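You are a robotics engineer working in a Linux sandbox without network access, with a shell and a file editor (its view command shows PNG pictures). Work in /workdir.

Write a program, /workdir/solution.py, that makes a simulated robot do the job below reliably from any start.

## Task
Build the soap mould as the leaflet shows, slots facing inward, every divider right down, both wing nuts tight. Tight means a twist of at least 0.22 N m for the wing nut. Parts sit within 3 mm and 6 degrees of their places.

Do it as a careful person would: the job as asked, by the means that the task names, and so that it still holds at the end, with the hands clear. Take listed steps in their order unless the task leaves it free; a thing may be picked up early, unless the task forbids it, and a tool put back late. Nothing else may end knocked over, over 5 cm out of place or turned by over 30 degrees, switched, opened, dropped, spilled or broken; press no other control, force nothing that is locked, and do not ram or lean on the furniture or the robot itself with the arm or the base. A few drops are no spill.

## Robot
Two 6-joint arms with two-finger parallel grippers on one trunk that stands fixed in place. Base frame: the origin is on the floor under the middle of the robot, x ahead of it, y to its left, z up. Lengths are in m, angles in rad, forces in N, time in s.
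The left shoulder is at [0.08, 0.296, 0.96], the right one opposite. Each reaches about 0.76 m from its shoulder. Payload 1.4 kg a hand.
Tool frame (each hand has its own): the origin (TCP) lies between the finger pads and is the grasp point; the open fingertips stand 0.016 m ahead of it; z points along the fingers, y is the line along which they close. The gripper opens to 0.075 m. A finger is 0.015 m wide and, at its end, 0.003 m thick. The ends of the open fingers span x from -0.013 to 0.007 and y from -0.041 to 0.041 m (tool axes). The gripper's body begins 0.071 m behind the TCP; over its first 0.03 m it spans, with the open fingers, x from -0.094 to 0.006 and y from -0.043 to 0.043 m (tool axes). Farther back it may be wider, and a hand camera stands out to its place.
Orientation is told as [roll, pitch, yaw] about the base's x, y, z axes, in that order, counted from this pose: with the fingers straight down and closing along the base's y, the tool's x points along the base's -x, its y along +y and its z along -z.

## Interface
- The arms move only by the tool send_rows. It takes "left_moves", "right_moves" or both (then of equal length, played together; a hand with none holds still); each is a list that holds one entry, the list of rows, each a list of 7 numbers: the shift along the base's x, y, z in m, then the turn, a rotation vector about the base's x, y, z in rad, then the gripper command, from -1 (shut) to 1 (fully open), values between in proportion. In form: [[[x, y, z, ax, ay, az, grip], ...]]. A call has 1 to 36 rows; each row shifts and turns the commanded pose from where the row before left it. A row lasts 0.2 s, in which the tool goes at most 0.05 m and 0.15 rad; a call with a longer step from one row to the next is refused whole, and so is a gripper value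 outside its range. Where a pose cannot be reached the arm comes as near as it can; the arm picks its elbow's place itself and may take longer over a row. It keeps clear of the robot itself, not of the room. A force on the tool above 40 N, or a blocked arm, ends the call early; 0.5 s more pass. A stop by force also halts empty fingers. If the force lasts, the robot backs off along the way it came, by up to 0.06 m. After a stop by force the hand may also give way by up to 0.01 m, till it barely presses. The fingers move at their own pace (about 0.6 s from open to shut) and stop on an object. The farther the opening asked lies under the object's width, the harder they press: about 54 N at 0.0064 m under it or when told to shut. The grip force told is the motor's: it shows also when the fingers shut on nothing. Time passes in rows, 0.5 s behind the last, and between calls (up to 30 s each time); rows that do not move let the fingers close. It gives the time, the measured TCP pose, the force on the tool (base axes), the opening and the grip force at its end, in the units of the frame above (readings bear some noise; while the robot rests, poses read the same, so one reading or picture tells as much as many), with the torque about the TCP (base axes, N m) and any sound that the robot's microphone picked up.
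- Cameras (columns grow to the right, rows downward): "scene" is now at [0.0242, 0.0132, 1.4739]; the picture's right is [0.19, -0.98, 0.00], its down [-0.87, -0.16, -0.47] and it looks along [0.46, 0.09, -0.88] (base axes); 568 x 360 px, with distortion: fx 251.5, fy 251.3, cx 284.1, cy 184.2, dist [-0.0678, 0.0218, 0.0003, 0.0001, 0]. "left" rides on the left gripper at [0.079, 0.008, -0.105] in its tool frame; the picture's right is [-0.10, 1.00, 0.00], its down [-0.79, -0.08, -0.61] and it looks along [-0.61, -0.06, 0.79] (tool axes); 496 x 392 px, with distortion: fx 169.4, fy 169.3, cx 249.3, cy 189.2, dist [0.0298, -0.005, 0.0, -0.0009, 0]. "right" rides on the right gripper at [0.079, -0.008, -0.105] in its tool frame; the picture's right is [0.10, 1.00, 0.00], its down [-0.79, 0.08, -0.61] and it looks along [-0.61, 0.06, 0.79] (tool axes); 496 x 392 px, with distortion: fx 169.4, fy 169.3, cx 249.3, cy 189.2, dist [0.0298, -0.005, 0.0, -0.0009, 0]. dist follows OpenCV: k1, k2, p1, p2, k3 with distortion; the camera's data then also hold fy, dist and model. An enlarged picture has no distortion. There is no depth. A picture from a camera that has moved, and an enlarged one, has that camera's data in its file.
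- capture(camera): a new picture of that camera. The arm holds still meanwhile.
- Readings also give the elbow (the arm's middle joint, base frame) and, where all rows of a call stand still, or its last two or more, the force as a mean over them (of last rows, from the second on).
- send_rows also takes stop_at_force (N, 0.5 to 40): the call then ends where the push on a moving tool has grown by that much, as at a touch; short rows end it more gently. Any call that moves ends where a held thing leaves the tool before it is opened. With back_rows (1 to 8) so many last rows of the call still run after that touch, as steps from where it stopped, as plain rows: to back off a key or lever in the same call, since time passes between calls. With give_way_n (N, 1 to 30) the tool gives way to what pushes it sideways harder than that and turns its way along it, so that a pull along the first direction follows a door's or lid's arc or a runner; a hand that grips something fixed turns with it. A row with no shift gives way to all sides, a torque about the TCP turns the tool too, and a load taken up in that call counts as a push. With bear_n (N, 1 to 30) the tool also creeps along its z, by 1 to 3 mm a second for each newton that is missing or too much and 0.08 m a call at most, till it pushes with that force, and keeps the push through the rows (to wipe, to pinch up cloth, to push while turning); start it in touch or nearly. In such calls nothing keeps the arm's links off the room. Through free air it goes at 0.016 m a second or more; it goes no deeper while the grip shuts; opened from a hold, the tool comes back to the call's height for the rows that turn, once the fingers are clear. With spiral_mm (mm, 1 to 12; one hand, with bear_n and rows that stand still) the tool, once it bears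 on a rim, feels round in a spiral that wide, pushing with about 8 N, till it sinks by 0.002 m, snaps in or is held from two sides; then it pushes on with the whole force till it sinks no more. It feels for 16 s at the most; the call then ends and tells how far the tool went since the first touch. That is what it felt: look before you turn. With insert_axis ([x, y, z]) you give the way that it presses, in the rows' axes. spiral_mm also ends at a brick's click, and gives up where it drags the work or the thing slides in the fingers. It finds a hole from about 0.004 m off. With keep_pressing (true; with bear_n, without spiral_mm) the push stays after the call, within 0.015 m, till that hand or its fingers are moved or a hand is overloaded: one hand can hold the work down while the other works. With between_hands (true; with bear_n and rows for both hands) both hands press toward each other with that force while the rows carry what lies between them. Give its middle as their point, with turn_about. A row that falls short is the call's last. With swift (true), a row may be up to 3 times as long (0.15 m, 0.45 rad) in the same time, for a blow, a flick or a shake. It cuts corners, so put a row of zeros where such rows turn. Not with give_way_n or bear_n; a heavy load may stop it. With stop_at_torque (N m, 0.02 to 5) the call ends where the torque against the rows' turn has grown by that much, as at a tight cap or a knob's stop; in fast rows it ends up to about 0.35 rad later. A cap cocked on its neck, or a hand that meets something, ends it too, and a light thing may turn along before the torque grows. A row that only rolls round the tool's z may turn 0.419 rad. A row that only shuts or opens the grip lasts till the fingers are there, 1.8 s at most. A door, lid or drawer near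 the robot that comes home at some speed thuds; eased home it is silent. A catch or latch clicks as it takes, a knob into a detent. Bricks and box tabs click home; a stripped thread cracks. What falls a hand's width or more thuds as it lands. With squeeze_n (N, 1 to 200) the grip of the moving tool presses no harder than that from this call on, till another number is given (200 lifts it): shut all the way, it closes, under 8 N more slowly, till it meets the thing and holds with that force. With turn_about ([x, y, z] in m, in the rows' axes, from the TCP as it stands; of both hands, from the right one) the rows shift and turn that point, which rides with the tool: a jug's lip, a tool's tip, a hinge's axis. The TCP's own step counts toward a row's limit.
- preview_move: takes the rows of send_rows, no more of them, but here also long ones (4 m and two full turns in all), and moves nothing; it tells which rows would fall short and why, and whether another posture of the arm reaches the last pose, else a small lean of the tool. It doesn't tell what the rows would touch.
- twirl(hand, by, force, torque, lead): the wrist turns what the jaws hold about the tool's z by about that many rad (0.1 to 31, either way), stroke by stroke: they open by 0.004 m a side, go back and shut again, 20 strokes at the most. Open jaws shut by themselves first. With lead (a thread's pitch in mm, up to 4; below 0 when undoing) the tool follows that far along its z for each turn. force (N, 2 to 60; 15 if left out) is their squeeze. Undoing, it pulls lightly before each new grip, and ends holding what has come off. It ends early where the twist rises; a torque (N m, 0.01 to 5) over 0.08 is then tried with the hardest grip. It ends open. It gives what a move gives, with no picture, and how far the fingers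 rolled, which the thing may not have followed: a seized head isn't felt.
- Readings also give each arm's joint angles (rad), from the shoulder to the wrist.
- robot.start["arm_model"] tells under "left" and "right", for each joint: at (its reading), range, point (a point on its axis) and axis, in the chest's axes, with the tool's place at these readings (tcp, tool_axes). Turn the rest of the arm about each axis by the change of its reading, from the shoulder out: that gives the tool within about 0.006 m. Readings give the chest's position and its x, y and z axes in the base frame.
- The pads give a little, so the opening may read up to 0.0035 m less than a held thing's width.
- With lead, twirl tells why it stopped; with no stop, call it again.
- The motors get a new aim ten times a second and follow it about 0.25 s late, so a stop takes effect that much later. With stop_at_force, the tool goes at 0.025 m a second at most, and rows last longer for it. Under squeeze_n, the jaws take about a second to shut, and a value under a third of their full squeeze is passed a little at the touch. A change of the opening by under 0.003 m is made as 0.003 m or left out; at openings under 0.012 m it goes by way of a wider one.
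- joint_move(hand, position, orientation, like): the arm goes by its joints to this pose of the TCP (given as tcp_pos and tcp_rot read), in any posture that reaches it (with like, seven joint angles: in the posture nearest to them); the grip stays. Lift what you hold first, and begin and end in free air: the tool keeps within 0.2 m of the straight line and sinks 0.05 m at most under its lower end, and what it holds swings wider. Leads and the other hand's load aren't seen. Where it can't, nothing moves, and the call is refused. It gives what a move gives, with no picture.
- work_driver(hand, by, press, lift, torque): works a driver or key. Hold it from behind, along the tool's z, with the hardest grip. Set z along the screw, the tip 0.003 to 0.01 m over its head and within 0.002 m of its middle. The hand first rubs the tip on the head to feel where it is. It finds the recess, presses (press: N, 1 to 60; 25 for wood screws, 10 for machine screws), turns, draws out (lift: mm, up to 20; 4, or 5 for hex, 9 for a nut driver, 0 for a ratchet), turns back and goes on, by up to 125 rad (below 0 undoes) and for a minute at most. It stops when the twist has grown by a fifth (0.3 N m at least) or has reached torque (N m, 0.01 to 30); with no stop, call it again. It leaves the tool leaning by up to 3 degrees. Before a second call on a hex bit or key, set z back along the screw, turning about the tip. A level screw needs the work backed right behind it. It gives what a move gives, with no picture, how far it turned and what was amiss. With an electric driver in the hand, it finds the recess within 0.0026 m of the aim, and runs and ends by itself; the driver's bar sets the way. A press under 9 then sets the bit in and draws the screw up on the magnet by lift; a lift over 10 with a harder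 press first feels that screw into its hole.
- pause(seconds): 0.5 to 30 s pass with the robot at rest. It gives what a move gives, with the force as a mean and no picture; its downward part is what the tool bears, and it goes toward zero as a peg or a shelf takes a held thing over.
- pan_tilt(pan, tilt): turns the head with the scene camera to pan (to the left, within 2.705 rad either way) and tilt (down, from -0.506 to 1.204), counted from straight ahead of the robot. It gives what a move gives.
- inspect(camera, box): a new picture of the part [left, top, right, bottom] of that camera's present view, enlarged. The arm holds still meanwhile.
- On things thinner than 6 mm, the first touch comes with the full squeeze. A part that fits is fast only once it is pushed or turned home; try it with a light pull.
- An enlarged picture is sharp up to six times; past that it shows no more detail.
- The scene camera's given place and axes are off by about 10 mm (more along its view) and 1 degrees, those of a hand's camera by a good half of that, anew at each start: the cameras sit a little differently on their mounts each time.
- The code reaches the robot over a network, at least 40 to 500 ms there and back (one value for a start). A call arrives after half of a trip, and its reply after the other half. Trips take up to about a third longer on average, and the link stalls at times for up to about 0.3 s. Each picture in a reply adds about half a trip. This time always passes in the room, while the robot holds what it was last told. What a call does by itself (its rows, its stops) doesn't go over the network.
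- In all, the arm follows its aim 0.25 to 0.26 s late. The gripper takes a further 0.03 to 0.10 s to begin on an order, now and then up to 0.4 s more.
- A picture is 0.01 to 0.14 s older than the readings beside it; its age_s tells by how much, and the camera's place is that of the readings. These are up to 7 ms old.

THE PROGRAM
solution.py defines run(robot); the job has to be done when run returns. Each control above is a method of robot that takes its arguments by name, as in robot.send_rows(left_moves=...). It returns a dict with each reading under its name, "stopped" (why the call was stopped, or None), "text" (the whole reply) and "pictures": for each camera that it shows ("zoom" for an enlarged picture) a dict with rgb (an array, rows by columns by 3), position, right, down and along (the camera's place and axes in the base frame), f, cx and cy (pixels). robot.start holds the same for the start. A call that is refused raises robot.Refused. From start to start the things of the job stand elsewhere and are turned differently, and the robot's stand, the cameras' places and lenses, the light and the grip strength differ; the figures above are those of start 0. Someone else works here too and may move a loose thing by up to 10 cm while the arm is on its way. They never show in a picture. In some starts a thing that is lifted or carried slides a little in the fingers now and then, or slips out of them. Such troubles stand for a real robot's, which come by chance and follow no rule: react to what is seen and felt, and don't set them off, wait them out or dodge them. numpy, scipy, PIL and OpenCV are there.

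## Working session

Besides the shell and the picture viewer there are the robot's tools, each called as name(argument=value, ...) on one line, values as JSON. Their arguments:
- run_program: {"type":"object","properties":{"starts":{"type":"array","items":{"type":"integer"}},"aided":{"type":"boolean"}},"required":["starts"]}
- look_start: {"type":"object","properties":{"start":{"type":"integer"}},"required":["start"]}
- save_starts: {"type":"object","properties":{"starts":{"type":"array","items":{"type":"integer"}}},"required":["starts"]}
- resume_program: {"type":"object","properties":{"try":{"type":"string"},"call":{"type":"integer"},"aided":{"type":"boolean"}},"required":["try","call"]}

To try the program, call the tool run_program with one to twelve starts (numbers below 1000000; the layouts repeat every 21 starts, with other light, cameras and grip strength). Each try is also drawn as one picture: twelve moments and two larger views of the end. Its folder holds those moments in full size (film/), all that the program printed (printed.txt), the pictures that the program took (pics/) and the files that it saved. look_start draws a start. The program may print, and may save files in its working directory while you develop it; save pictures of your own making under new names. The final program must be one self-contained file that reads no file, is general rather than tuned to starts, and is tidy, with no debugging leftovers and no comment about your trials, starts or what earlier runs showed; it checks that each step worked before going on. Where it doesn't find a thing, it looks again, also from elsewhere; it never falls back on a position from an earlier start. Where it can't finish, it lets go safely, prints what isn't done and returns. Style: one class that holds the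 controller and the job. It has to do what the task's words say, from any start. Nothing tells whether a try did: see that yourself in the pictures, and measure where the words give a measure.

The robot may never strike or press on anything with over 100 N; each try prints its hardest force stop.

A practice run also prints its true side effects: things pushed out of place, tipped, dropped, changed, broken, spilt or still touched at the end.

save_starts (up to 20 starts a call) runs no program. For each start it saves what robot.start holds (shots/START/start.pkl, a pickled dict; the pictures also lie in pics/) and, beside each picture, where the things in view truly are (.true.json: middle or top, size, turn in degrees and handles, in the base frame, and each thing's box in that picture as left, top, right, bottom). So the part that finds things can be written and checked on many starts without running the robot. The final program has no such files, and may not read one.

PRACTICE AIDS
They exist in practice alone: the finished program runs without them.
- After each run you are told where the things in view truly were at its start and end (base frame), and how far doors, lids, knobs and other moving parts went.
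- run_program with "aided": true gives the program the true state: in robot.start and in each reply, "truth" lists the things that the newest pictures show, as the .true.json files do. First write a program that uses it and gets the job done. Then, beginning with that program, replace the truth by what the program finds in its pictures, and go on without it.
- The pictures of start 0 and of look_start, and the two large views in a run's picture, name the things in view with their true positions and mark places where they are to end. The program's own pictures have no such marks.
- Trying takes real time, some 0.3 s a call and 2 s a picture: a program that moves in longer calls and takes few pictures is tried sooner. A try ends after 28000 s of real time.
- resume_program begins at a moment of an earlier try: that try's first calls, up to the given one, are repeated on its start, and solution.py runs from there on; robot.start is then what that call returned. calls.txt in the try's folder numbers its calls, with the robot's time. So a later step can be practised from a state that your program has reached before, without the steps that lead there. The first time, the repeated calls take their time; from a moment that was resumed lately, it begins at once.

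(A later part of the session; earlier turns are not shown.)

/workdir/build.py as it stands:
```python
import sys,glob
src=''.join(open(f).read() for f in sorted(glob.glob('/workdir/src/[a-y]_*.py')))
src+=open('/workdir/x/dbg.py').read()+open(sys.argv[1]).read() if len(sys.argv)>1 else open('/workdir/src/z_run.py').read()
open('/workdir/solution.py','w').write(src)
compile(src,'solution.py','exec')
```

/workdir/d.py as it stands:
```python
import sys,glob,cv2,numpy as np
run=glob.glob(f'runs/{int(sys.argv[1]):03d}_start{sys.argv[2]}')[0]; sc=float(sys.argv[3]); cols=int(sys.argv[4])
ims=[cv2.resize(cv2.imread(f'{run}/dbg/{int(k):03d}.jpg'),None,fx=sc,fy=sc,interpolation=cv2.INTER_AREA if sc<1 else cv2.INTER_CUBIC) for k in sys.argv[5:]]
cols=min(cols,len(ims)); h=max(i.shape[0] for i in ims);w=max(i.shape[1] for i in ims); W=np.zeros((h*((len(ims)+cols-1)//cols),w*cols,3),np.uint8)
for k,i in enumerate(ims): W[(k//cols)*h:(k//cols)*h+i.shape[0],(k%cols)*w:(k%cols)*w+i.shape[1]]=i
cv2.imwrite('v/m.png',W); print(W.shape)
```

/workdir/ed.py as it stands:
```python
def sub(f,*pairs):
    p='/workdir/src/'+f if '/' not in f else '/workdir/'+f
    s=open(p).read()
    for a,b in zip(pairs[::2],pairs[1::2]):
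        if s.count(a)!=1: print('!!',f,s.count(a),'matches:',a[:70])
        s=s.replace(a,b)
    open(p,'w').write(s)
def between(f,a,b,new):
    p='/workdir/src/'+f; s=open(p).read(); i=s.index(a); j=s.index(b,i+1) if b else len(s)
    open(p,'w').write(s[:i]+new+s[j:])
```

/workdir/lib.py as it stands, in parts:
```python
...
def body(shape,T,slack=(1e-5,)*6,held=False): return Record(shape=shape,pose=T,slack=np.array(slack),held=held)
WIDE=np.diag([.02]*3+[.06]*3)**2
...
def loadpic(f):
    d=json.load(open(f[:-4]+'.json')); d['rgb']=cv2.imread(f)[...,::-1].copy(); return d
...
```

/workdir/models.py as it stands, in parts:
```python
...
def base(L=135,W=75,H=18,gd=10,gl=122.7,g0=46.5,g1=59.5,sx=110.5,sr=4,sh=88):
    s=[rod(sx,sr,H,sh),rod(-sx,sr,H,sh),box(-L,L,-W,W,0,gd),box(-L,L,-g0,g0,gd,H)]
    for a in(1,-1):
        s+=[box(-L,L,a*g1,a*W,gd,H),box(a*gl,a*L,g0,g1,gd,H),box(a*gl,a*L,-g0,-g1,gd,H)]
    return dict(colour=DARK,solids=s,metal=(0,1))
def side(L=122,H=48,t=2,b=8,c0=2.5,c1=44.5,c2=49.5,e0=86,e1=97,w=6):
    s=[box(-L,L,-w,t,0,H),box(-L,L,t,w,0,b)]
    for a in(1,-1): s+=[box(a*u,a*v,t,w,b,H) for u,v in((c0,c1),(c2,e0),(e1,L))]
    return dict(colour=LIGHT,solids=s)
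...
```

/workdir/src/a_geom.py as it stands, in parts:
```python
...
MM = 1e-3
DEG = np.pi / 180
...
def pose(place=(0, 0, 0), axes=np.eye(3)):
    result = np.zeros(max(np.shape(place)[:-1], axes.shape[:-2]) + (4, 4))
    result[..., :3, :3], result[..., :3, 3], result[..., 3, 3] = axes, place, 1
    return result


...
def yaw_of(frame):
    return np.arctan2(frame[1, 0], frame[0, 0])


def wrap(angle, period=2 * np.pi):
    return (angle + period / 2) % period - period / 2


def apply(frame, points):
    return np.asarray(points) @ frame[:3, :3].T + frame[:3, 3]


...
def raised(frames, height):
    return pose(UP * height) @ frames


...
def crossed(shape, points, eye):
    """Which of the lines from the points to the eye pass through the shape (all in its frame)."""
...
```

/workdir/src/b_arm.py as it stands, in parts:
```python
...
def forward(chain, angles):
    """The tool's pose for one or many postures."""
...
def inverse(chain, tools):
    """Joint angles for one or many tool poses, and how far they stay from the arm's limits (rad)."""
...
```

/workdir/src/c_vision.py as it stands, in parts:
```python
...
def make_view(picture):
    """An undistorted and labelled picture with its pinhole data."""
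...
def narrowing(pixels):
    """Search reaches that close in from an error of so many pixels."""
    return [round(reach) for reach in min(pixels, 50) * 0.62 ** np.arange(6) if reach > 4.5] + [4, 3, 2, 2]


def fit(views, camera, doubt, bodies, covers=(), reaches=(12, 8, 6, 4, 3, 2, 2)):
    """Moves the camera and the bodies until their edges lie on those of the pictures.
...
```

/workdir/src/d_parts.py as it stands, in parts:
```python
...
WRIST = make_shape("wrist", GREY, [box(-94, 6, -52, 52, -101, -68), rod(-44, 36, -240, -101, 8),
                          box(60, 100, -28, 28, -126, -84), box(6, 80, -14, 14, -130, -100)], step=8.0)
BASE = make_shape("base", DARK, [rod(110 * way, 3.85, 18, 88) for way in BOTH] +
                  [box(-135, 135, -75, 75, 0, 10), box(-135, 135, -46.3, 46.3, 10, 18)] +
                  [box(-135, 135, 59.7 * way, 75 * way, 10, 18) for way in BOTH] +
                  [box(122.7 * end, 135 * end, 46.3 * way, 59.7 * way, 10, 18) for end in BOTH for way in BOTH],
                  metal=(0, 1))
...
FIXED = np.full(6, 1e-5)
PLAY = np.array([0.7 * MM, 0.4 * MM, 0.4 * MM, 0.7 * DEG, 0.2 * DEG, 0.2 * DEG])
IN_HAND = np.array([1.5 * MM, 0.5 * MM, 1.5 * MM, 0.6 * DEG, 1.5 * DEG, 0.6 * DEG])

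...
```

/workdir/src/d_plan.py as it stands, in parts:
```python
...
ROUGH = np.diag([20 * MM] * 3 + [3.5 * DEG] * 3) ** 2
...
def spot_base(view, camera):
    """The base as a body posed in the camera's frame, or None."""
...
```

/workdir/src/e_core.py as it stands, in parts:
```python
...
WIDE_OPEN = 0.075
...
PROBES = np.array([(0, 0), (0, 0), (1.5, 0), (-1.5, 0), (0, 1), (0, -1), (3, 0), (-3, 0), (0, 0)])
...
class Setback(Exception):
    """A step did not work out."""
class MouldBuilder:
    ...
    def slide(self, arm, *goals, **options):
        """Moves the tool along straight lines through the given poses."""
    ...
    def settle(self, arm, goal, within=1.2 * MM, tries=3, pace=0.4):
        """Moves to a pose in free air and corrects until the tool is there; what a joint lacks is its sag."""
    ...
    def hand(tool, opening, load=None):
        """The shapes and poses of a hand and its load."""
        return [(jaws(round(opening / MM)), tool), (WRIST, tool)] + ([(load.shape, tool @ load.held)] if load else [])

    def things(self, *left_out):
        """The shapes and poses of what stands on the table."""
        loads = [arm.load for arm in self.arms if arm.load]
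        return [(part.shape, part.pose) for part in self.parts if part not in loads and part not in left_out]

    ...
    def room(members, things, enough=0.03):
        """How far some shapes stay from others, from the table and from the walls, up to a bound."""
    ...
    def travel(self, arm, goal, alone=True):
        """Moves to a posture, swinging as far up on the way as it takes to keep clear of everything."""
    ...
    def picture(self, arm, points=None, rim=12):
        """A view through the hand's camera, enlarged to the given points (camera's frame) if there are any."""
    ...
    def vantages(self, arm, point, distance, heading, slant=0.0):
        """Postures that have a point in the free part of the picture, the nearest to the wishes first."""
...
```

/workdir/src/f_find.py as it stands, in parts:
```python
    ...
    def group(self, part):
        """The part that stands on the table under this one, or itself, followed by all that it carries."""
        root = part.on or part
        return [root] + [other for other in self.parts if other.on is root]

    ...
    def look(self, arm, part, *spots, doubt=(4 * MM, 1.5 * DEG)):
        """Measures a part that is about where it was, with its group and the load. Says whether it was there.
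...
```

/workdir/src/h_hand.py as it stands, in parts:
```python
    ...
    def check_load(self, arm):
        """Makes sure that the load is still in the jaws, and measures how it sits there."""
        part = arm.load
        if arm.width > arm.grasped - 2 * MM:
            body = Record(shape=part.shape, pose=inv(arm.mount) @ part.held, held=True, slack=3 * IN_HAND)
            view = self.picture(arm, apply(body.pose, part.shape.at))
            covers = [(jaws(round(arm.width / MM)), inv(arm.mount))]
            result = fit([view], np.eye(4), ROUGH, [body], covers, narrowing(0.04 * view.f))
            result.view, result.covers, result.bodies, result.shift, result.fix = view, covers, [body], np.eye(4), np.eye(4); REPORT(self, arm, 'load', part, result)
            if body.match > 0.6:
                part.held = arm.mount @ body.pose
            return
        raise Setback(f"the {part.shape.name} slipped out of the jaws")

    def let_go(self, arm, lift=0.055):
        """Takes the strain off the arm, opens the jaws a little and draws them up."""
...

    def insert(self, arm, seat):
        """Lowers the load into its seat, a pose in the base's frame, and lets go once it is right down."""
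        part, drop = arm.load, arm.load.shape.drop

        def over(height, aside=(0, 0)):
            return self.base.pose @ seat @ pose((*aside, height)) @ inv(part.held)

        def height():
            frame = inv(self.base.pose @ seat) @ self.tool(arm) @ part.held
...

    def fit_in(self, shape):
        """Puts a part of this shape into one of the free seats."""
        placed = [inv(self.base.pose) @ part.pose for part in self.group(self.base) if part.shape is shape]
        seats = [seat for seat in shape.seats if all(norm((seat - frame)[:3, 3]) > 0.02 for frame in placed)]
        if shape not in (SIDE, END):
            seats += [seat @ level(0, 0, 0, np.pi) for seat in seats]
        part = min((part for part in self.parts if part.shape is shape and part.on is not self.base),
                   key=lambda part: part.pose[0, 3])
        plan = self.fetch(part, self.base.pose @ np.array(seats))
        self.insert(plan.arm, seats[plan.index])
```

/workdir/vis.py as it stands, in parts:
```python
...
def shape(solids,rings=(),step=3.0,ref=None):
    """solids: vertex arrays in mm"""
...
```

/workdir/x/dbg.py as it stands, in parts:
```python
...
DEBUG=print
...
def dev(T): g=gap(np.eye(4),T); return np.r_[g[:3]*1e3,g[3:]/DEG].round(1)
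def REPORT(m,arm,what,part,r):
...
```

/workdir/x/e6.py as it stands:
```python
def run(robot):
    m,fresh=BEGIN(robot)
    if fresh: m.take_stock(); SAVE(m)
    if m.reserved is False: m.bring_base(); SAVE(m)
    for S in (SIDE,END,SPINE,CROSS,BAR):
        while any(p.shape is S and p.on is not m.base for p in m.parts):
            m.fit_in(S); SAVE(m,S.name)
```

resume_program(try="018_start0", call=214)

```text
start 0: the program crashed; ended at 473 s after 76 calls; force stops 0; side effects: mould side is still touched; picture: runs/019_start0/film.png
truly, at the start (base frame, m): mould base middle [0.509, 0.13, 0.784], turned -90.0 degrees; long mould side middle [0.327, 0.382, 0.764], turned 92.0 degrees; short mould end middle [0.462, 0.316, 0.76], turned -31.0 degrees; clamp bar middle [0.351, 0.126, 0.748], turned 139.0 degrees; long mould side middle [0.65, 0.533, 0.764], turned 178.0 degrees; short mould end middle [0.625, 0.277, 0.76], turned -76.0 degrees; clamp bar middle [0.539, 0.411, 0.748], turned 6.0 degrees; long divider middle [0.584, -0.161, 0.764], turned -58.0 degrees; cross divider middle [0.498, -0.215, 0.773], turned -58.0 degrees; cross divider middle [0.526, -0.197, 0.773], turned -58.0 degrees; cross divider middle [0.555, -0.179, 0.773], turned -58.0 degrees; wing nut middle [0.384, 0.007, 0.747], turned 160.0 degrees; wing nut middle [0.429, -0.157, 0.747], turned -32.0 degrees; divider block middle [0.541, -0.188, 0.747], turned -58.0 degrees
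truly, at the end (base frame, m): mould base middle [0.363, 0.035, 0.784], turned -86.0 degrees; long mould side middle [0.31, 0.032, 0.778], turned -86.0 degrees; short mould end middle [0.446, 0.392, 0.76], turned 91.0 degrees; clamp bar middle [0.387, 0.45, 0.748], turned -179.0 degrees; long mould side middle [0.65, 0.533, 0.764], turned 178.0 degrees; short mould end middle [0.625, 0.277, 0.76], turned -76.0 degrees; clamp bar middle [0.539, 0.411, 0.748], turned 6.0 degrees; long divider middle [0.584, -0.161, 0.764], turned -58.0 degrees; cross divider middle [0.498, -0.215, 0.773], turned -58.0 degrees; cross divider middle [0.526, -0.197, 0.773], turned -58.0 degrees; cross divider middle [0.555, -0.179, 0.773], turned -58.0 degrees; wing nut middle [0.338, -0.208, 0.75], turned 91.0 degrees; wing nut middle [0.429, -0.157, 0.747], turned -32.0 degrees; divider block middle [0.541, -0.188, 0.747], turned -58.0 degrees
 held [-0.  -0.1  0.   0.1 -0.  -0.1]
  at [ 0.   0.  12.2  0.1  0.  -0.1] [-0.7  0.1 -1.3]
  at [ 1.1 -0.5 10.   0.1  0.1 -0. ] [-0.3  0.  -1.6]
  at [ 1.6 -0.6  7.5 -0.1  0.  -0.1] [-0.7  1.6  3.6]
#11 look l BASE z6.0 1.00/474 0.79/106 shift [-0.3 -0.3  0.1] fix [-0.1 -0.  -0. ] held [ 0.  -0.   0.1  0.1 -0.  -0.1]
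  at [ 0.4  0.3 12.1  0.   0.  -0.2] [ 0.5 -1.3 -1.1]
  at [-1.2 -0.1 10.4  0.  -0.2 -0. ] [-4.7  2.6  0.5]
  at [-0.5  0.9  7.7  0.3 -0.2 -0. ] [-0.5  1.   1.2]
#12 look l BASE z6.0 1.00/475 0.79/100 shift [-0.2  0.1 -0.1] fix [0.3 0.  0. ] held [-0.   0.  -0.1 -0.   0.1  0. ]
  at [-0.3  0.1 12.6 -0.  -0.   0.1] [-0.6  0.2 -1.7]
  at [-0.1  1.  10.8 -0.  -0.   0.1] [-0.1 -0.4 -0.9]
  at [ 0.1  0.7  7.6 -0.1 -0.   0. ] [ 0.  -0.8  4.1]
#13 look l BASE z6.0 1.00/494 0.81/108 shift [0.3 0.3 0.1] fix [-0.1  0.  -0. ] held [-0.  -0.  -0.2 -0.   0.   0. ]
  at [-0.3  0.1 12.3 -0.   0.1 -0.1] [-3.2  2.8 -0.3]
  at [-0.  -0.3 10.7  0.1 -0.   0. ] [-0.2 -0.6 -0.6]
  at [ 1.  -0.5  7.3  0.1 -0.  -0.1] [ 2.5 -3.8  2.9]
#14 look l BASE z6.0 0.99/465 0.84/108 shift [-0.5  0.   0. ] fix [-0.2 -0.  -0. ] held [-0. -0. -0.  0.  0. -0.]
  at [-0.2 -0.  11.7 -0.2  0.1 -0.1] [-0.1 -1.3 -1.2]
  at [ 1.5 -0.5  9.5 -0.1  0.3 -0. ] [-0.8  0.7 -2.2]
  at [ 1.9 -0.3  7.1  0.   0.2 -0.1] [0.6 1.6 3.4]
#15 look l BASE z6.0 1.00/480 0.80/106 shift [ 0.1 -0.2 -0. ] fix [0.2 0.  0. ] held [ 0.1 -0.1  0.1  0.  -0.2 -0.1]
  at [ 0.7  0.  13.7  0.1 -0.5  0. ] [-0.7  0.8 -1.6]
  at [-1.2  0.7 10.4 -0.  -0.4  0. ] [ 0.9 -2.3 -1.2]
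  at [-0.8  0.9  7.5  0.5 -0.1 -0.1] [-0.4 -1.3  3.2]
#16 look l BASE z6.0 1.00/484 0.79/101 shift [-0.2  0.4  0.1] fix [ 0.1 -0.1 -0. ] held [-0.   0.1  0.  -0.1  0.1  0.1]
  at [-0.5  0.3 13.5 -0.1  0.2  0.1] [ 0.3 -0.5 -1.8]
  at [-0.4  0.   9.4  0.  -0.  -0.1] [-1.4  1.8 -0.6]
  at [-0.1  0.8  7.7  0.2 -0.1 -0.1] [ 1.3 -1.9  2.7]
Traceback (most recent call last):
  File "solution.py", line 1435, in run
    m.fit_in(S); SAVE(m,S.name)
    ~~~~~~~~^^^
  File "solution.py", line 1383, in fit_in
    self.insert(plan.arm, seats[plan.index])
    ~~~~~~~~~~~^^^^^^^^^^^^^^^^^^^^^^^^^^^^^
  File "solution.py", line 1368, in insert
    raise Setback(f"the {part.shape.name} would not go in")
<run_path>.Setback: the long side would not go in
```

```bash
cd /workdir && head -22 runs/019_start0/printed.txt | cut -c1-170; ls runs/019_start0/pics | grep zoom.png | tr '\n' ' '; python3 d.py 19 0 1 3 4 5 6 7 8 16
```

```text
  scores [287.03 160.33  12.54  -1.16 -40.53 -48.44]
#1 examine l SIDE z2.0 1.00/478 shift [ 0.8 -4.7 -0.7] fix [ 4.1 -0.4 -0.3]
  scores [283.9  283.57 163.69 163.47]
#2 examine l SIDE z2.2 1.00/471 shift [ 0.  -0.1  0. ] fix [ 0.  -0.2 -0.1]
plan long side [0.8] left slop (0, 0) tip [-54.   0.  46.] tilt [0, 0] to [309.04  25.67 750.  ] -87
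#3 look l SIDE z1.8 0.98/259 shift [ 0.5 -2.2  0.3] fix [ 1.7  0.1 -0.1]
#4 look l SIDE z1.8 1.00/225 shift [-0.5  0.5 -0.1] fix [-4.4 -0.2  0.2]
  approach miss [ 0.5  0.4  0.3  0.  -0.1 -0.1] [ 0.6  0.1 -0.1]
  width 0.0112 0.012
#5 load l SIDE z1.6 0.96/97 shift [0. 0. 0.] fix [0. 0. 0.] held [ 0.4 -0.5 -1.5 -1.  -0.1 -0.4]
#6 load l SIDE z1.6 0.84/83 shift [0. 0. 0.] fix [0. 0. 0.] held [-0.2 -0.2  1.2 -0.1 -0.1 -0.1]
#7 look l BASE z1.5 0.99/420 0.81/83 shift [-0.9  1.5 -0. ] fix [-1.3  0.2 -0.1] held [ 0.   0.   0.1 -0.   0.   0. ]
#8 look l BASE z6.1 0.89/488 0.81/104 shift [-0.5  0.6  0. ] fix [0.2 0.1 0.1] held [ 0.3  0.1  0.4  0.1 -0.3 -0.1]
  at [ 1.   0.1 13.5  0.  -0.2 -0. ] [-2.2  1.7 -0.9]
  at [-0.8  0.2  9.  -0.1  0.2  0.1] [ 1.6 -1.9 -1.1]
  at [ 0.1  0.6  6.5  0.3 -0.  -0.1] [ 0.7 -0.7  3.2]
#9 look l BASE z6.0 0.99/484 0.76/99 shift [ 0.1 -0.1  0. ] fix [-0.1  0.1  0.1] held [ 0.   0.   0.5  0.1 -0.1 -0.1]
  at [-0.4  0.1 12.9 -0.1  0.2 -0.2] [ 0.8 -0.3 -1. ]
  at [-0.7  0.  10.5  0.1  0.   0.1] [-1.6  1.2 -0.4]
  at [-0.1  0.4  7.2  0.2 -0.1  0.1] [ 0.5 -0.9  3.8]
#10 look l BASE z6.1 1.00/499 0.82/101 shift [ 0.4  0.2 -0. ] fix [0.1 0.  0.2] held [-0.  -0.1  0.   0.1 -0.  -0.1]
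  at [ 0.   0.  12.2  0.1  0.  -0.1] [-0.7  0.1 -1.3]
252_zoom.png 254_zoom.png 255_zoom.png 257_zoom.png 259_zoom.png 264_zoom.png 267_zoom.png 268_zoom.png 270_zoom.png 271_zoom.png 279_zoom.png 280_zoom.png 284_zoom.png 285_zoom.png 292_zoom.png 293_zoom.png 297_zoom.png 298_zoom.png 305_zoom.png 306_zoom.png 311_zoom.png 312_zoom.png 321_zoom.png 322_zoom.png 329_zoom.png 330_zoom.png (776, 1488, 3)
```

View /workdir/v/m.png

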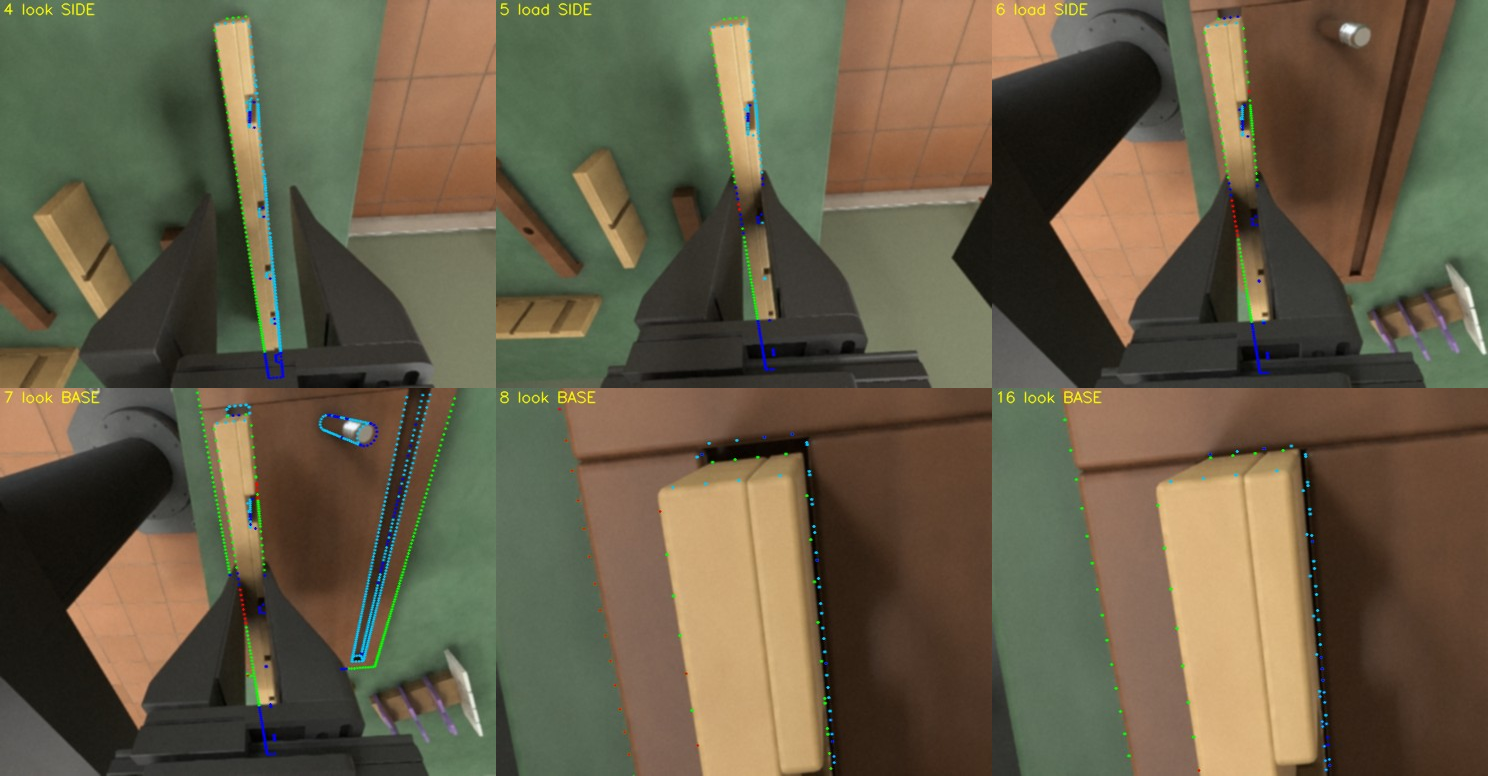

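```bash
cd /workdir && export OMP_NUM_THREADS=1 OPENBLAS_NUM_THREADS=1 && cat > t16.py <<'E'
from lib import *
import models as M
for run in ('015_start0','014_start1','014_start13','014_start16','014_start17','014_start9'):
  fs=sorted(glob.glob(f'runs/{run}/pics/*.png')); out={'left':[],'right':[]}; last=None
  for f in fs[3:]:
    if 'zoom' not in f:
        v=make_view(loadpic(f)); last=(v,f.split('_')[-1][:-4],int(f.split('/')[-1][:3])); continue
    if last is None or int(f.split('/')[-1][:3])!=last[2]+1 or last[2]<28 or last[2]>68: continue
    b=spot_base(last[0],last[0].stated)
    if not b: continue
    v=make_view(loadpic(f)); fit([v],np.eye(4),ROUGH,[b],reaches=(24,16,10,6,4,3,2,2))
    if b.match<.8: continue
    r=[]; f0=v.f; ks=np.array([0.97,0.985,1,1.015,1.03])
    for k in ks:
        v.f=f0*k; T=b.pose.copy(); T[2,3]*=k; c=body(BASE,T,(.02,)*3+(.06,)*3,True); res=fit([v],np.eye(4),WIDE,[c],(),(6,4,3,2,2)); s=res.searches[0][1]
        r.append((s.trust*s.miss**2)[s.counts].sum()/s.trust[s.counts].sum())
    p=np.polyfit(ks,r,2); out[last[1]].append(-p[1]/2/p[0])
  print(run,{k:(np.array(x)*100-100).round(1).tolist() for k,x in out.items()},flush=True)
E
python3 t16.py
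```

```text
015_start0 {'left': [0.3, 0.6, 0.7, 1.5, -0.8, -0.4], 'right': [-0.2, -3.9, 0.1]}
014_start1 {'left': [-0.6, -0.9, -0.8, -0.3, -0.4, 1.4], 'right': [-0.4]}
014_start13 {'left': [-0.7, -1.9, 1.0, 0.8, -0.3, 0.7], 'right': [-0.6, -1.9]}
014_start16 {'left': [-0.7, -2.0, -1.1, -0.3, -0.0, -0.3], 'right': [0.9, 0.1]}
014_start17 {'left': [-0.1, -0.9, -0.7, 0.5, 8.4, -2.2], 'right': [-0.1, 4.4]}
014_start9 {'left': [-0.2, -0.0, -0.4, -0.1, -0.7, 0.2], 'right': [-0.0]}
```

```bash
cd /workdir && export OMP_NUM_THREADS=1 OPENBLAS_NUM_THREADS=1 && python3 - <<'E'
from ed import *
sub('d_parts.py',"IN_HAND = np.array([1.5 * MM, 0.5 * MM, 1.5 * MM, 0.6 * DEG, 1.5 * DEG, 0.6 * DEG])",
"""IN_HAND = np.array([1.5 * MM, 0.6 * MM, 0.3 * MM, 0.6 * DEG, 0.2 * DEG, 0.6 * DEG])
SLIPPED = np.array([4 * MM, 1 * MM, 4 * MM, 1.5 * DEG, 3 * DEG, 1.5 * DEG])
SINKING = np.array([1.5 * MM, 0.3 * MM, 6 * MM, 0.4 * DEG, 3 * DEG, 0.2 * DEG])""")
sub('h_hand.py',"slack=3 * IN_HAND","slack=SLIPPED")
between('h_hand.py','    def insert(','    def fit_in','''    def watch(self, arm, seat):
        """Brings the other hand to where its camera sees the load's way into a seat from the side."""
        other, part = self.other(arm), arm.load
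        goal = self.base.pose @ seat
        point = apply(goal, part.shape.middle)
        radial = np.arctan2(*(point - other.chain.points[0])[1::-1])
        heading = radial + wrap(yaw_of(goal) + np.pi / 2 - radial, np.pi).clip(-45 * DEG, 45 * DEG)
        holder = [member for height in (0, 0.1) for member in self.hand(raised(goal @ inv(part.held), height), arm.width)]
        other.fix, other.opening = np.eye(4), WIDE_OPEN
        for posture in self.vantages(other, point, 0.3, heading, 54 * DEG):
            tool = forward(other.chain, posture)
            back = inv(holder[1][1])
            if (self.room(self.hand(tool, WIDE_OPEN), holder, 0.06) >= 0.06
                    and self.room(self.hand(tool, WIDE_OPEN), self.things()) >= 0.03
                    and crossed(WRIST, apply(back @ goal, part.shape.corners), (back @ tool @ other.mount)[:3, 3]).mean() < 0.3):
                return self.travel(other, posture, alone=False)
        raise Setback(f"there is no place to watch the {part.shape.name} from")

    def side_view(self, arm, part):
        """Measures with the other hand's camera how high and how level a part is over the base."""
        other = self.other(arm)
        camera, frame = self.camera(other), self.tool(arm) @ part.held if arm.load else part.pose
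        bodies = [Record(shape=each.shape, pose=each.pose, held=False, slack=PLAY if each.on else FIXED)
                  for each in self.group(self.base) if each is not part]
        bodies.append(Record(shape=part.shape, pose=frame, held=False, slack=SINKING))
        hands = self.hand(self.tool(arm), arm.width) + self.hand(self.tool(other), other.width)[:1]
        covers = [(shape, inv(camera) @ place) for shape, place in hands]
        points = np.vstack([apply(frame, part.shape.corners), apply(self.base.pose, BASE.corners)])
        view = self.picture(other, apply(inv(camera), points), 6)
        result = fit([view], camera, ROUGH / 9, bodies, covers, narrowing(0.04 * view.f))
        result.view, result.covers, result.bodies, result.shift, result.fix = view, covers, bodies, np.eye(4), np.eye(4); REPORT(self, other, 'side', part, result); DEBUG('   change', dev(inv(frame) @ bodies[-1].pose))
        if bodies[0].match < 0.6 or bodies[-1].support < 20:
            raise Setback(f"the {part.shape.name} cannot be made out over the base")
        other.fix = result.camera @ inv(camera) @ other.fix
        if arm.load:
            part.held = inv(self.tool(arm)) @ bodies[-1].pose
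        return bodies[-1].pose

    def over_seat(self, arm, seat, height, aside=(0, 0)):
        """The tool's pose that has the load at a height over its seat."""
        return self.base.pose @ seat @ pose((*aside, height)) @ inv(arm.load.held)

    def sight_seat(self, arm, seat, doubt):
        """Measures the load and its seat through the holding hand's camera, the end under the camera closely."""
        part = arm.load
        points = np.vstack([apply(frame, part.shape.at) for frame in (self.base.pose @ seat, self.tool(arm) @ part.held)])
        _, down, along = apply(inv(self.camera(arm)), points).T
        nearest = points[down / along < (down / along).min() + 0.25]
        spots = [points, nearest] if doubt[0] < 3 * MM else [np.vstack([points, apply(self.base.pose, BASE.corners)])]
        if not self.look(arm, self.base, *spots, doubt=doubt):
            raise Setback("the base is no longer in its place")

    def height_over(self, arm, part, seat):
        """How far the part's higher end is from being right down."""
        frame = inv(self.base.pose @ seat) @ self.side_view(arm, part)
        DEBUG('  at', dev(frame), arm.force)
        return frame[2, 3] + abs(frame[2, 0]) * part.shape.high[0]

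    def insert(self, arm, seat):
        """Lowers the load into its seat, a pose in the base's frame, and lets go once it is right down."""
        part, drop = arm.load, arm.load.shape.drop
        self.travel(arm, inverse(arm.chain, self.over_seat(arm, seat, max(drop + 0.025, 0.05)))[0])
        self.check_load(arm)
        self.sight_seat(arm, seat, (6 * MM, 2 * DEG))
        self.watch(arm, seat)
        self.side_view(arm, part)
        for probe in PROBES * MM:
            self.settle(arm, self.over_seat(arm, seat, drop + 0.005))
            self.sight_seat(arm, seat, (2 * MM, 0.7 * DEG))
            self.settle(arm, self.over_seat(arm, seat, drop + 0.002, probe), within=0.9 * MM)
            DEBUG('  from', dev(inv(self.base.pose @ seat) @ self.tool(arm) @ part.held))
            self.slide(arm, self.over_seat(arm, seat, drop - 0.01, probe), pace=0.06, shiver=1)
            if self.height_over(arm, part, seat) < drop - 0.003:
                self.slide(arm, self.over_seat(arm, seat, -0.008), pace=0.15, shiver=1)
                if self.height_over(arm, part, seat) < 1.5 * MM:
                    break
        else:
            raise Setback(f"the {part.shape.name} would not go in")
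        self.let_go(arm)
        part.pose, part.on = self.base.pose @ seat, self.base
        if self.height_over(arm, part, seat) > 1.5 * MM:
            raise Setback(f"the {part.shape.name} did not stay right down")

''')
E
python3 build.py x/e6.py
```

```text
(no output)
```

resume_program(try="018_start0", call=214)

```text
start 0: the program crashed; ended at 432 s after 51 calls; force stops 0; side effects: mould side is still touched; picture: runs/020_start0/film.png
truly, at the start (base frame, m): mould base middle [0.509, 0.13, 0.784], turned -90.0 degrees; long mould side middle [0.327, 0.382, 0.764], turned 92.0 degrees; short mould end middle [0.462, 0.316, 0.76], turned -31.0 degrees; clamp bar middle [0.351, 0.126, 0.748], turned 139.0 degrees; long mould side middle [0.65, 0.533, 0.764], turned 178.0 degrees; short mould end middle [0.625, 0.277, 0.76], turned -76.0 degrees; clamp bar middle [0.539, 0.411, 0.748], turned 6.0 degrees; long divider middle [0.584, -0.161, 0.764], turned -58.0 degrees; cross divider middle [0.498, -0.215, 0.773], turned -58.0 degrees; cross divider middle [0.526, -0.197, 0.773], turned -58.0 degrees; cross divider middle [0.555, -0.179, 0.773], turned -58.0 degrees; wing nut middle [0.384, 0.007, 0.747], turned 160.0 degrees; wing nut middle [0.429, -0.157, 0.747], turned -32.0 degrees; divider block middle [0.541, -0.188, 0.747], turned -58.0 degrees
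truly, at the end (base frame, m): mould base middle [0.363, 0.035, 0.784], turned -86.0 degrees; long mould side middle [0.311, 0.031, 0.778], turned -86.0 degrees; short mould end middle [0.446, 0.392, 0.76], turned 91.0 degrees; clamp bar middle [0.387, 0.45, 0.748], turned -179.0 degrees; short mould end middle [0.625, 0.277, 0.76], turned -76.0 degrees; clamp bar middle [0.539, 0.411, 0.748], turned 6.0 degrees; long divider middle [0.584, -0.161, 0.764], turned -58.0 degrees; cross divider middle [0.498, -0.215, 0.773], turned -58.0 degrees; cross divider middle [0.526, -0.197, 0.773], turned -58.0 degrees; cross divider middle [0.555, -0.179, 0.773], turned -58.0 degrees; wing nut middle [0.338, -0.208, 0.75], turned 91.0 degrees; divider block middle [0.541, -0.188, 0.747], turned -58.0 degrees; leaflet middle [0.794, 0.028, 0.873], turned -100.0 degrees
-6.9  0.7 -0.1  0. ]
#9 look l BASE z6.1 0.97/487 0.81/162 shift [0.8 0.7 0.2] fix [ 0.   0.2 -0.1] held [ 0.5  0.1 -0.1  0.8 -0.  -0. ]
  from [-0.4 -0.8  9.6 -0.1  0.1  0. ]
#10 side r SIDE z4.3 0.98/354 0.94/116 shift [0. 0. 0.] fix [0. 0. 0.]
   change [ 0.2  0.  -0.1  0.1  0.1 -0. ]
  at [-0.1  0.8  0.1  0.2  0.1  0.1] [ 1.2 -2.  -1.1]
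#11 side r SIDE z4.3 0.97/354 0.99/121 shift [0. 0. 0.] fix [0. 0. 0.]
   change [ 0.1 -0.   0.4  0.1 -0.  -0. ]
  at [0.4 0.8 0.2 0.3 0.1 0.1] [ 1.5 -1.5  3.5]
#12 side r SIDE z4.3 0.96/461 0.99/156 shift [0. 0. 0.] fix [0. 0. 0.]
   change [ 0.6  0.   0.5  0.2 -0.  -0.1]
  at [ 0.6  0.   0.5  0.2 -0.  -0.1] [-0.8  0.2 -1. ]
== saved long side call 246 t 403.6
  scores [ 229.91  126.97   14.86    5.9   -95.17 -101.01]
#13 examine l SIDE z1.8 1.00/396 shift [ 3.3  4.9 -0.4] fix [ 2.5 -0.5 -0. ]
  scores [239.58 239.32 136.4  134.99]
#14 examine l SIDE z2.1 1.00/403 shift [1.9 0.4 0. ] fix [ 0.2 -0.2  0.1]
plan long side [1.87] left slop (0, 0) tip [62.13 -0.   44.36] tilt [30, 30] to [414.13  33.05 750.  ] 93
#15 look l SIDE z1.8 1.00/188 shift [0.7 1.3 0.1] fix [ 1.7 -0.1 -0.1]
#16 look l SIDE z1.9 0.99/264 shift [-0.3 -0.8 -0. ] fix [ 0.1 -0.9  0.2]
  approach miss [ 0.5  0.8  0.5 -0.1  0.1  0. ] [ 2.4  2.1 -0.6]
  width 0.0114 0.012
#17 load l SIDE z2.0 1.00/124 shift [0. 0. 0.] fix [0. 0. 0.] held [-0.8  0.3  0.1 -0.4  0.  -0.4]
#18 load l SIDE z2.0 0.86/112 shift [0. 0. 0.] fix [0. 0. 0.] held [ 0.3 -0.   0.3  0.2 -0.  -0. ]
#19 look l BASE z1.5 0.89/366 0.98/355 0.89/123 shift [ 1.1 -0.5 -0. ] fix [-1.2  0.2 -0.1] held [-0.2 -0.1 -0.1 -0.2  0.1  0.2]
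#20 side r SIDE z4.1 0.59/216 0.93/126 0.00/0 shift [0. 0. 0.] fix [0. 0. 0.]
   change [ 0.  0.  0. -0. -0. -0.]
Traceback (most recent call last):
  File "solution.py", line 1479, in run
    m.fit_in(S); SAVE(m,S.name)
    ~~~~~~~~^^^
  File "solution.py", line 1427, in fit_in
    self.insert(plan.arm, seats[plan.index])
    ~~~~~~~~~~~^^^^^^^^^^^^^^^^^^^^^^^^^^^^^
  File "solution.py", line 1400, in insert
    self.side_view(arm, part)
    ~~~~~~~~~~~~~~^^^^^^^^^^^
  File "solution.py", line 1367, in side_view
    raise Setback(f"the {part.shape.name} cannot be made out over the base")
<run_path>.Setback: the long side cannot be made out over the base
```

```bash
cd /workdir && ls && wc -l src/*.py && cat src/a_*.py
```

```text
__pycache__
build.py
d.py
data
dev.py
ed.py
fit0.py
kin.py
lib.py
models.py
mont.py
pics
runs
shots
solution.py
src
start0
t1.py
t10.py
t11.py
t12.py
t13.py
t14.py
t15.py
t16.py
t2.py
t3.py
t4.py
t5.py
t6.py
t7.py
t8.py
t9.py
v
vis.py
x
  178 src/a_geom.py
   67 src/b_arm.py
  178 src/c_vision.py
  100 src/d_parts.py
  176 src/d_plan.py
  264 src/e_core.py
  125 src/f_find.py
   74 src/g_plan.py
  265 src/h_hand.py
 1427 total
"""Builds the guest soap mould with two arms, guided by the hand cameras."""
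from functools import lru_cache
from itertools import product
from types import SimpleNamespace as Record

import cv2
import numpy as np
from numpy.linalg import inv, norm
from scipy.optimize import least_squares
from scipy.spatial import ConvexHull
from scipy.spatial.transform import Rotation

MM = 1e-3
DEG = np.pi / 180
TABLE = 0.74
UP = np.array([0.0, 0.0, 1.0])
FINGERS_DOWN = np.diag([-1.0, 1.0, -1.0])
GREEN, GREY, WHITE, LIGHT, DARK, GOLD, PURPLE = (1 << bit for bit in range(7))


# ------------------------------------------------------------------ poses

def turn(vector):
    """Rotation matrix of a rotation vector, or of each of many."""
    vector = np.asarray(vector, float)
    return cv2.Rodrigues(vector)[0] if vector.ndim == 1 else Rotation.from_rotvec(vector).as_matrix()


def turn_of(matrix):
    """Rotation vector of a rotation matrix or a pose."""
    return Rotation.from_matrix(matrix[..., :3, :3]).as_rotvec()


def unit(v):
    return v / np.maximum(norm(v, axis=-1, keepdims=True), 1e-12)


def pose(place=(0, 0, 0), axes=np.eye(3)):
    result = np.zeros(max(np.shape(place)[:-1], axes.shape[:-2]) + (4, 4))
    result[..., :3, :3], result[..., :3, 3], result[..., 3, 3] = axes, place, 1
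    return result


def level(x, y, z, yaw=0.0):
    """Upright pose."""
    return pose((x, y, z), turn(UP * yaw))


def yaw_of(frame):
    return np.arctan2(frame[1, 0], frame[0, 0])


def wrap(angle, period=2 * np.pi):
    return (angle + period / 2) % period - period / 2


def apply(frame, points):
    return np.asarray(points) @ frame[:3, :3].T + frame[:3, 3]


def moved(frame, shift=(0, 0, 0), spin=(0, 0, 0)):
    """The pose shifted, and turned about its own origin, in the outer axes."""
    return pose(frame[:3, 3] + shift, turn(spin) @ frame[:3, :3])


def raised(frames, height):
    return pose(UP * height) @ frames


def about(point, spin, shift=(0, 0, 0)):
    """The motion that turns about a point and then shifts."""
    return pose(np.add(point, shift), turn(spin)) @ pose(np.negative(point))


def gap(start, end):
    """Shift and turn that lead from one pose to another, in the outer axes."""
    spin = turn_of(end[..., :3, :3] @ start[..., :3, :3].swapaxes(-1, -2))
    return np.concatenate([end[..., :3, 3] - start[..., :3, 3], spin], -1)


# ------------------------------------------------------------------ shapes

def box(x0, x1, y0, y1, z0, z1):
    return np.array([[x, y, z] for x in (x0, x1) for y in (y0, y1) for z in (z0, z1)], float)


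def upright_plate(outline, half):
    return np.array([[x, y, z] for x, z in outline for y in (-half, half)], float)


def rod(x, radius, z0, z1, sides=16):
    angles = np.arange(sides) * 2 * np.pi / sides
    radius *= (1 + 1 / np.cos(np.pi / sides)) / 2
    return np.array([[x + radius * np.cos(a), radius * np.sin(a), z] for a in angles for z in (z0, z1)])


def hull_planes(corners):
    planes = ConvexHull(corners).equations
    return planes[np.sort(np.unique(planes.round(6) + 0.0, axis=0, return_index=True)[1])]


def depth_in(planes, points):
    """How deep each point lies in a union of convex solids; negative outside."""
    heights = points @ planes[..., :3].reshape(-1, 3).T + planes[..., 3].ravel()
    return -heights.reshape(len(points), *planes.shape[:2]).max(2).min(1)


def make_shape(name, colour, solids, rings=(), metal=(), step=3.0):
    """A union of convex solids (corners in mm) with points sampled along its edges.

    rings are rims of holes as (z, radius, side); metal names the solids of no set colour.
    """
    faces = [hull_planes(corners) for corners in solids]
    most = max(map(len, faces))
    planes = np.array([np.vstack([f] + [f[:1]] * (most - len(f))) for f in faces])
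    rows = []
    for index, (corners, face) in enumerate(zip(solids, faces)):
        touches = np.abs(corners @ face[:, :3].T + face[:, 3]) < 1e-3
        for a, b in zip(*np.tril_indices(len(face), -1)):
            ends = np.flatnonzero(touches[:, a] & touches[:, b])
            if len(ends) > 1:
                first, run = corners[ends[0]], corners[ends[-1]] - corners[ends[0]]
                count = max(1, round(norm(run) / step))
                rows += [np.r_[first + t * run, unit(run), face[a, :3], face[b, :3], index, ends[0], ends[-1], t]
                         for t in (np.arange(count) + 0.5) / count]
    rows = np.array(rows)
    at, along, one, two, source = np.split(rows, [3, 6, 9, 12], 1)
    corner = (one * two).sum(1)
    filled = [depth_in(planes, at + 0.05 * way) > 0 for way in (one + two, one - two, two - one)]
    filled[1:] = [np.where(np.abs(corner) > 0.05, filled[0], f) for f in filled[1:]]
    convex = ~(filled[0] | filled[1] | filled[2])
    keep = convex | (filled[0] & (filled[1] != filled[2]))
    out = unit(np.where(convex[:, None], one + two, np.where(filled[1][:, None], two - one, one - two)))
    table = np.c_[at * MM, along, one, two, out, convex, corner > 0.8, np.isin(source[:, 0], metal)][keep]
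    for z, radius, side in rings:
        for a in np.arange(16) * np.pi / 8:
            spoke = np.array([np.cos(a), np.sin(a), 0])
            row = np.r_[(radius * spoke + z * UP) * MM, np.cross(UP, spoke), np.tile(side * UP, 3), 0, 0, 0]
            table = np.vstack([table, row])
    planes[..., 3] *= MM
    corners = np.vstack(solids) * MM
    return Record(name=name, colour=colour, planes=planes, solids=[s * MM for s in solids], source=source[keep],
                  corners=corners, low=corners.min(0), high=corners.max(0), middle=(corners.min(0) + corners.max(0)) / 2,
                  at=table[:, 0:3], along=table[:, 3:6], one=table[:, 6:9], two=table[:, 9:12], out=table[:, 12:15],
                  convex=table[:, 15] > 0, round=table[:, 16] > 0, metal=table[:, 17] > 0)


def crossed(shape, points, eye):
    """Which of the lines from the points to the eye pass through the shape (all in its frame)."""
    result = np.zeros(len(points), bool)
    run = eye - points
    run[np.abs(run) < 1e-12] = 1e-12
    a, b = (shape.low - points) / run, (shape.high - points) / run
    near = np.flatnonzero(np.minimum(a, b).max(1).clip(0) < np.maximum(a, b).min(1).clip(None, 1))
    if len(near):
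        normals = shape.planes[..., :3].reshape(-1, 3).T
        size = (len(near), *shape.planes.shape[:2])
        height = (points[near] @ normals).reshape(size) + shape.planes[..., 3]
        slope = (run[near] @ normals).reshape(size)
        slope[np.abs(slope) < 1e-12] = 1e-12
        cut = -height / slope
        enter, leave = np.where(slope < 0, cut, 0).max(2), np.where(slope > 0, cut, 1).min(2)
        result[near] = (enter.clip(0) < leave.clip(None, 1)).any(1)
    return result


def clearance(one, one_pose, two, two_pose, beyond=0.03):
    """About how far two shapes are apart, up to a bound; negative where they overlap."""
    result = beyond
    apart = norm(apply(one_pose, one.middle) - apply(two_pose, two.middle))
    if apart > beyond + norm(one.high - one.middle) + norm(two.high - two.middle):
        return result
    for solid, frame, other, place in ((one, one_pose, two, two_pose), (two, two_pose, one, one_pose)):
        points = apply(inv(frame) @ place, other.at)
        points = points[((points > solid.low - result) & (points < solid.high + result)).all(1)]
        if len(points):
            result = min(result, -depth_in(solid.planes, points).max())
    return result
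```

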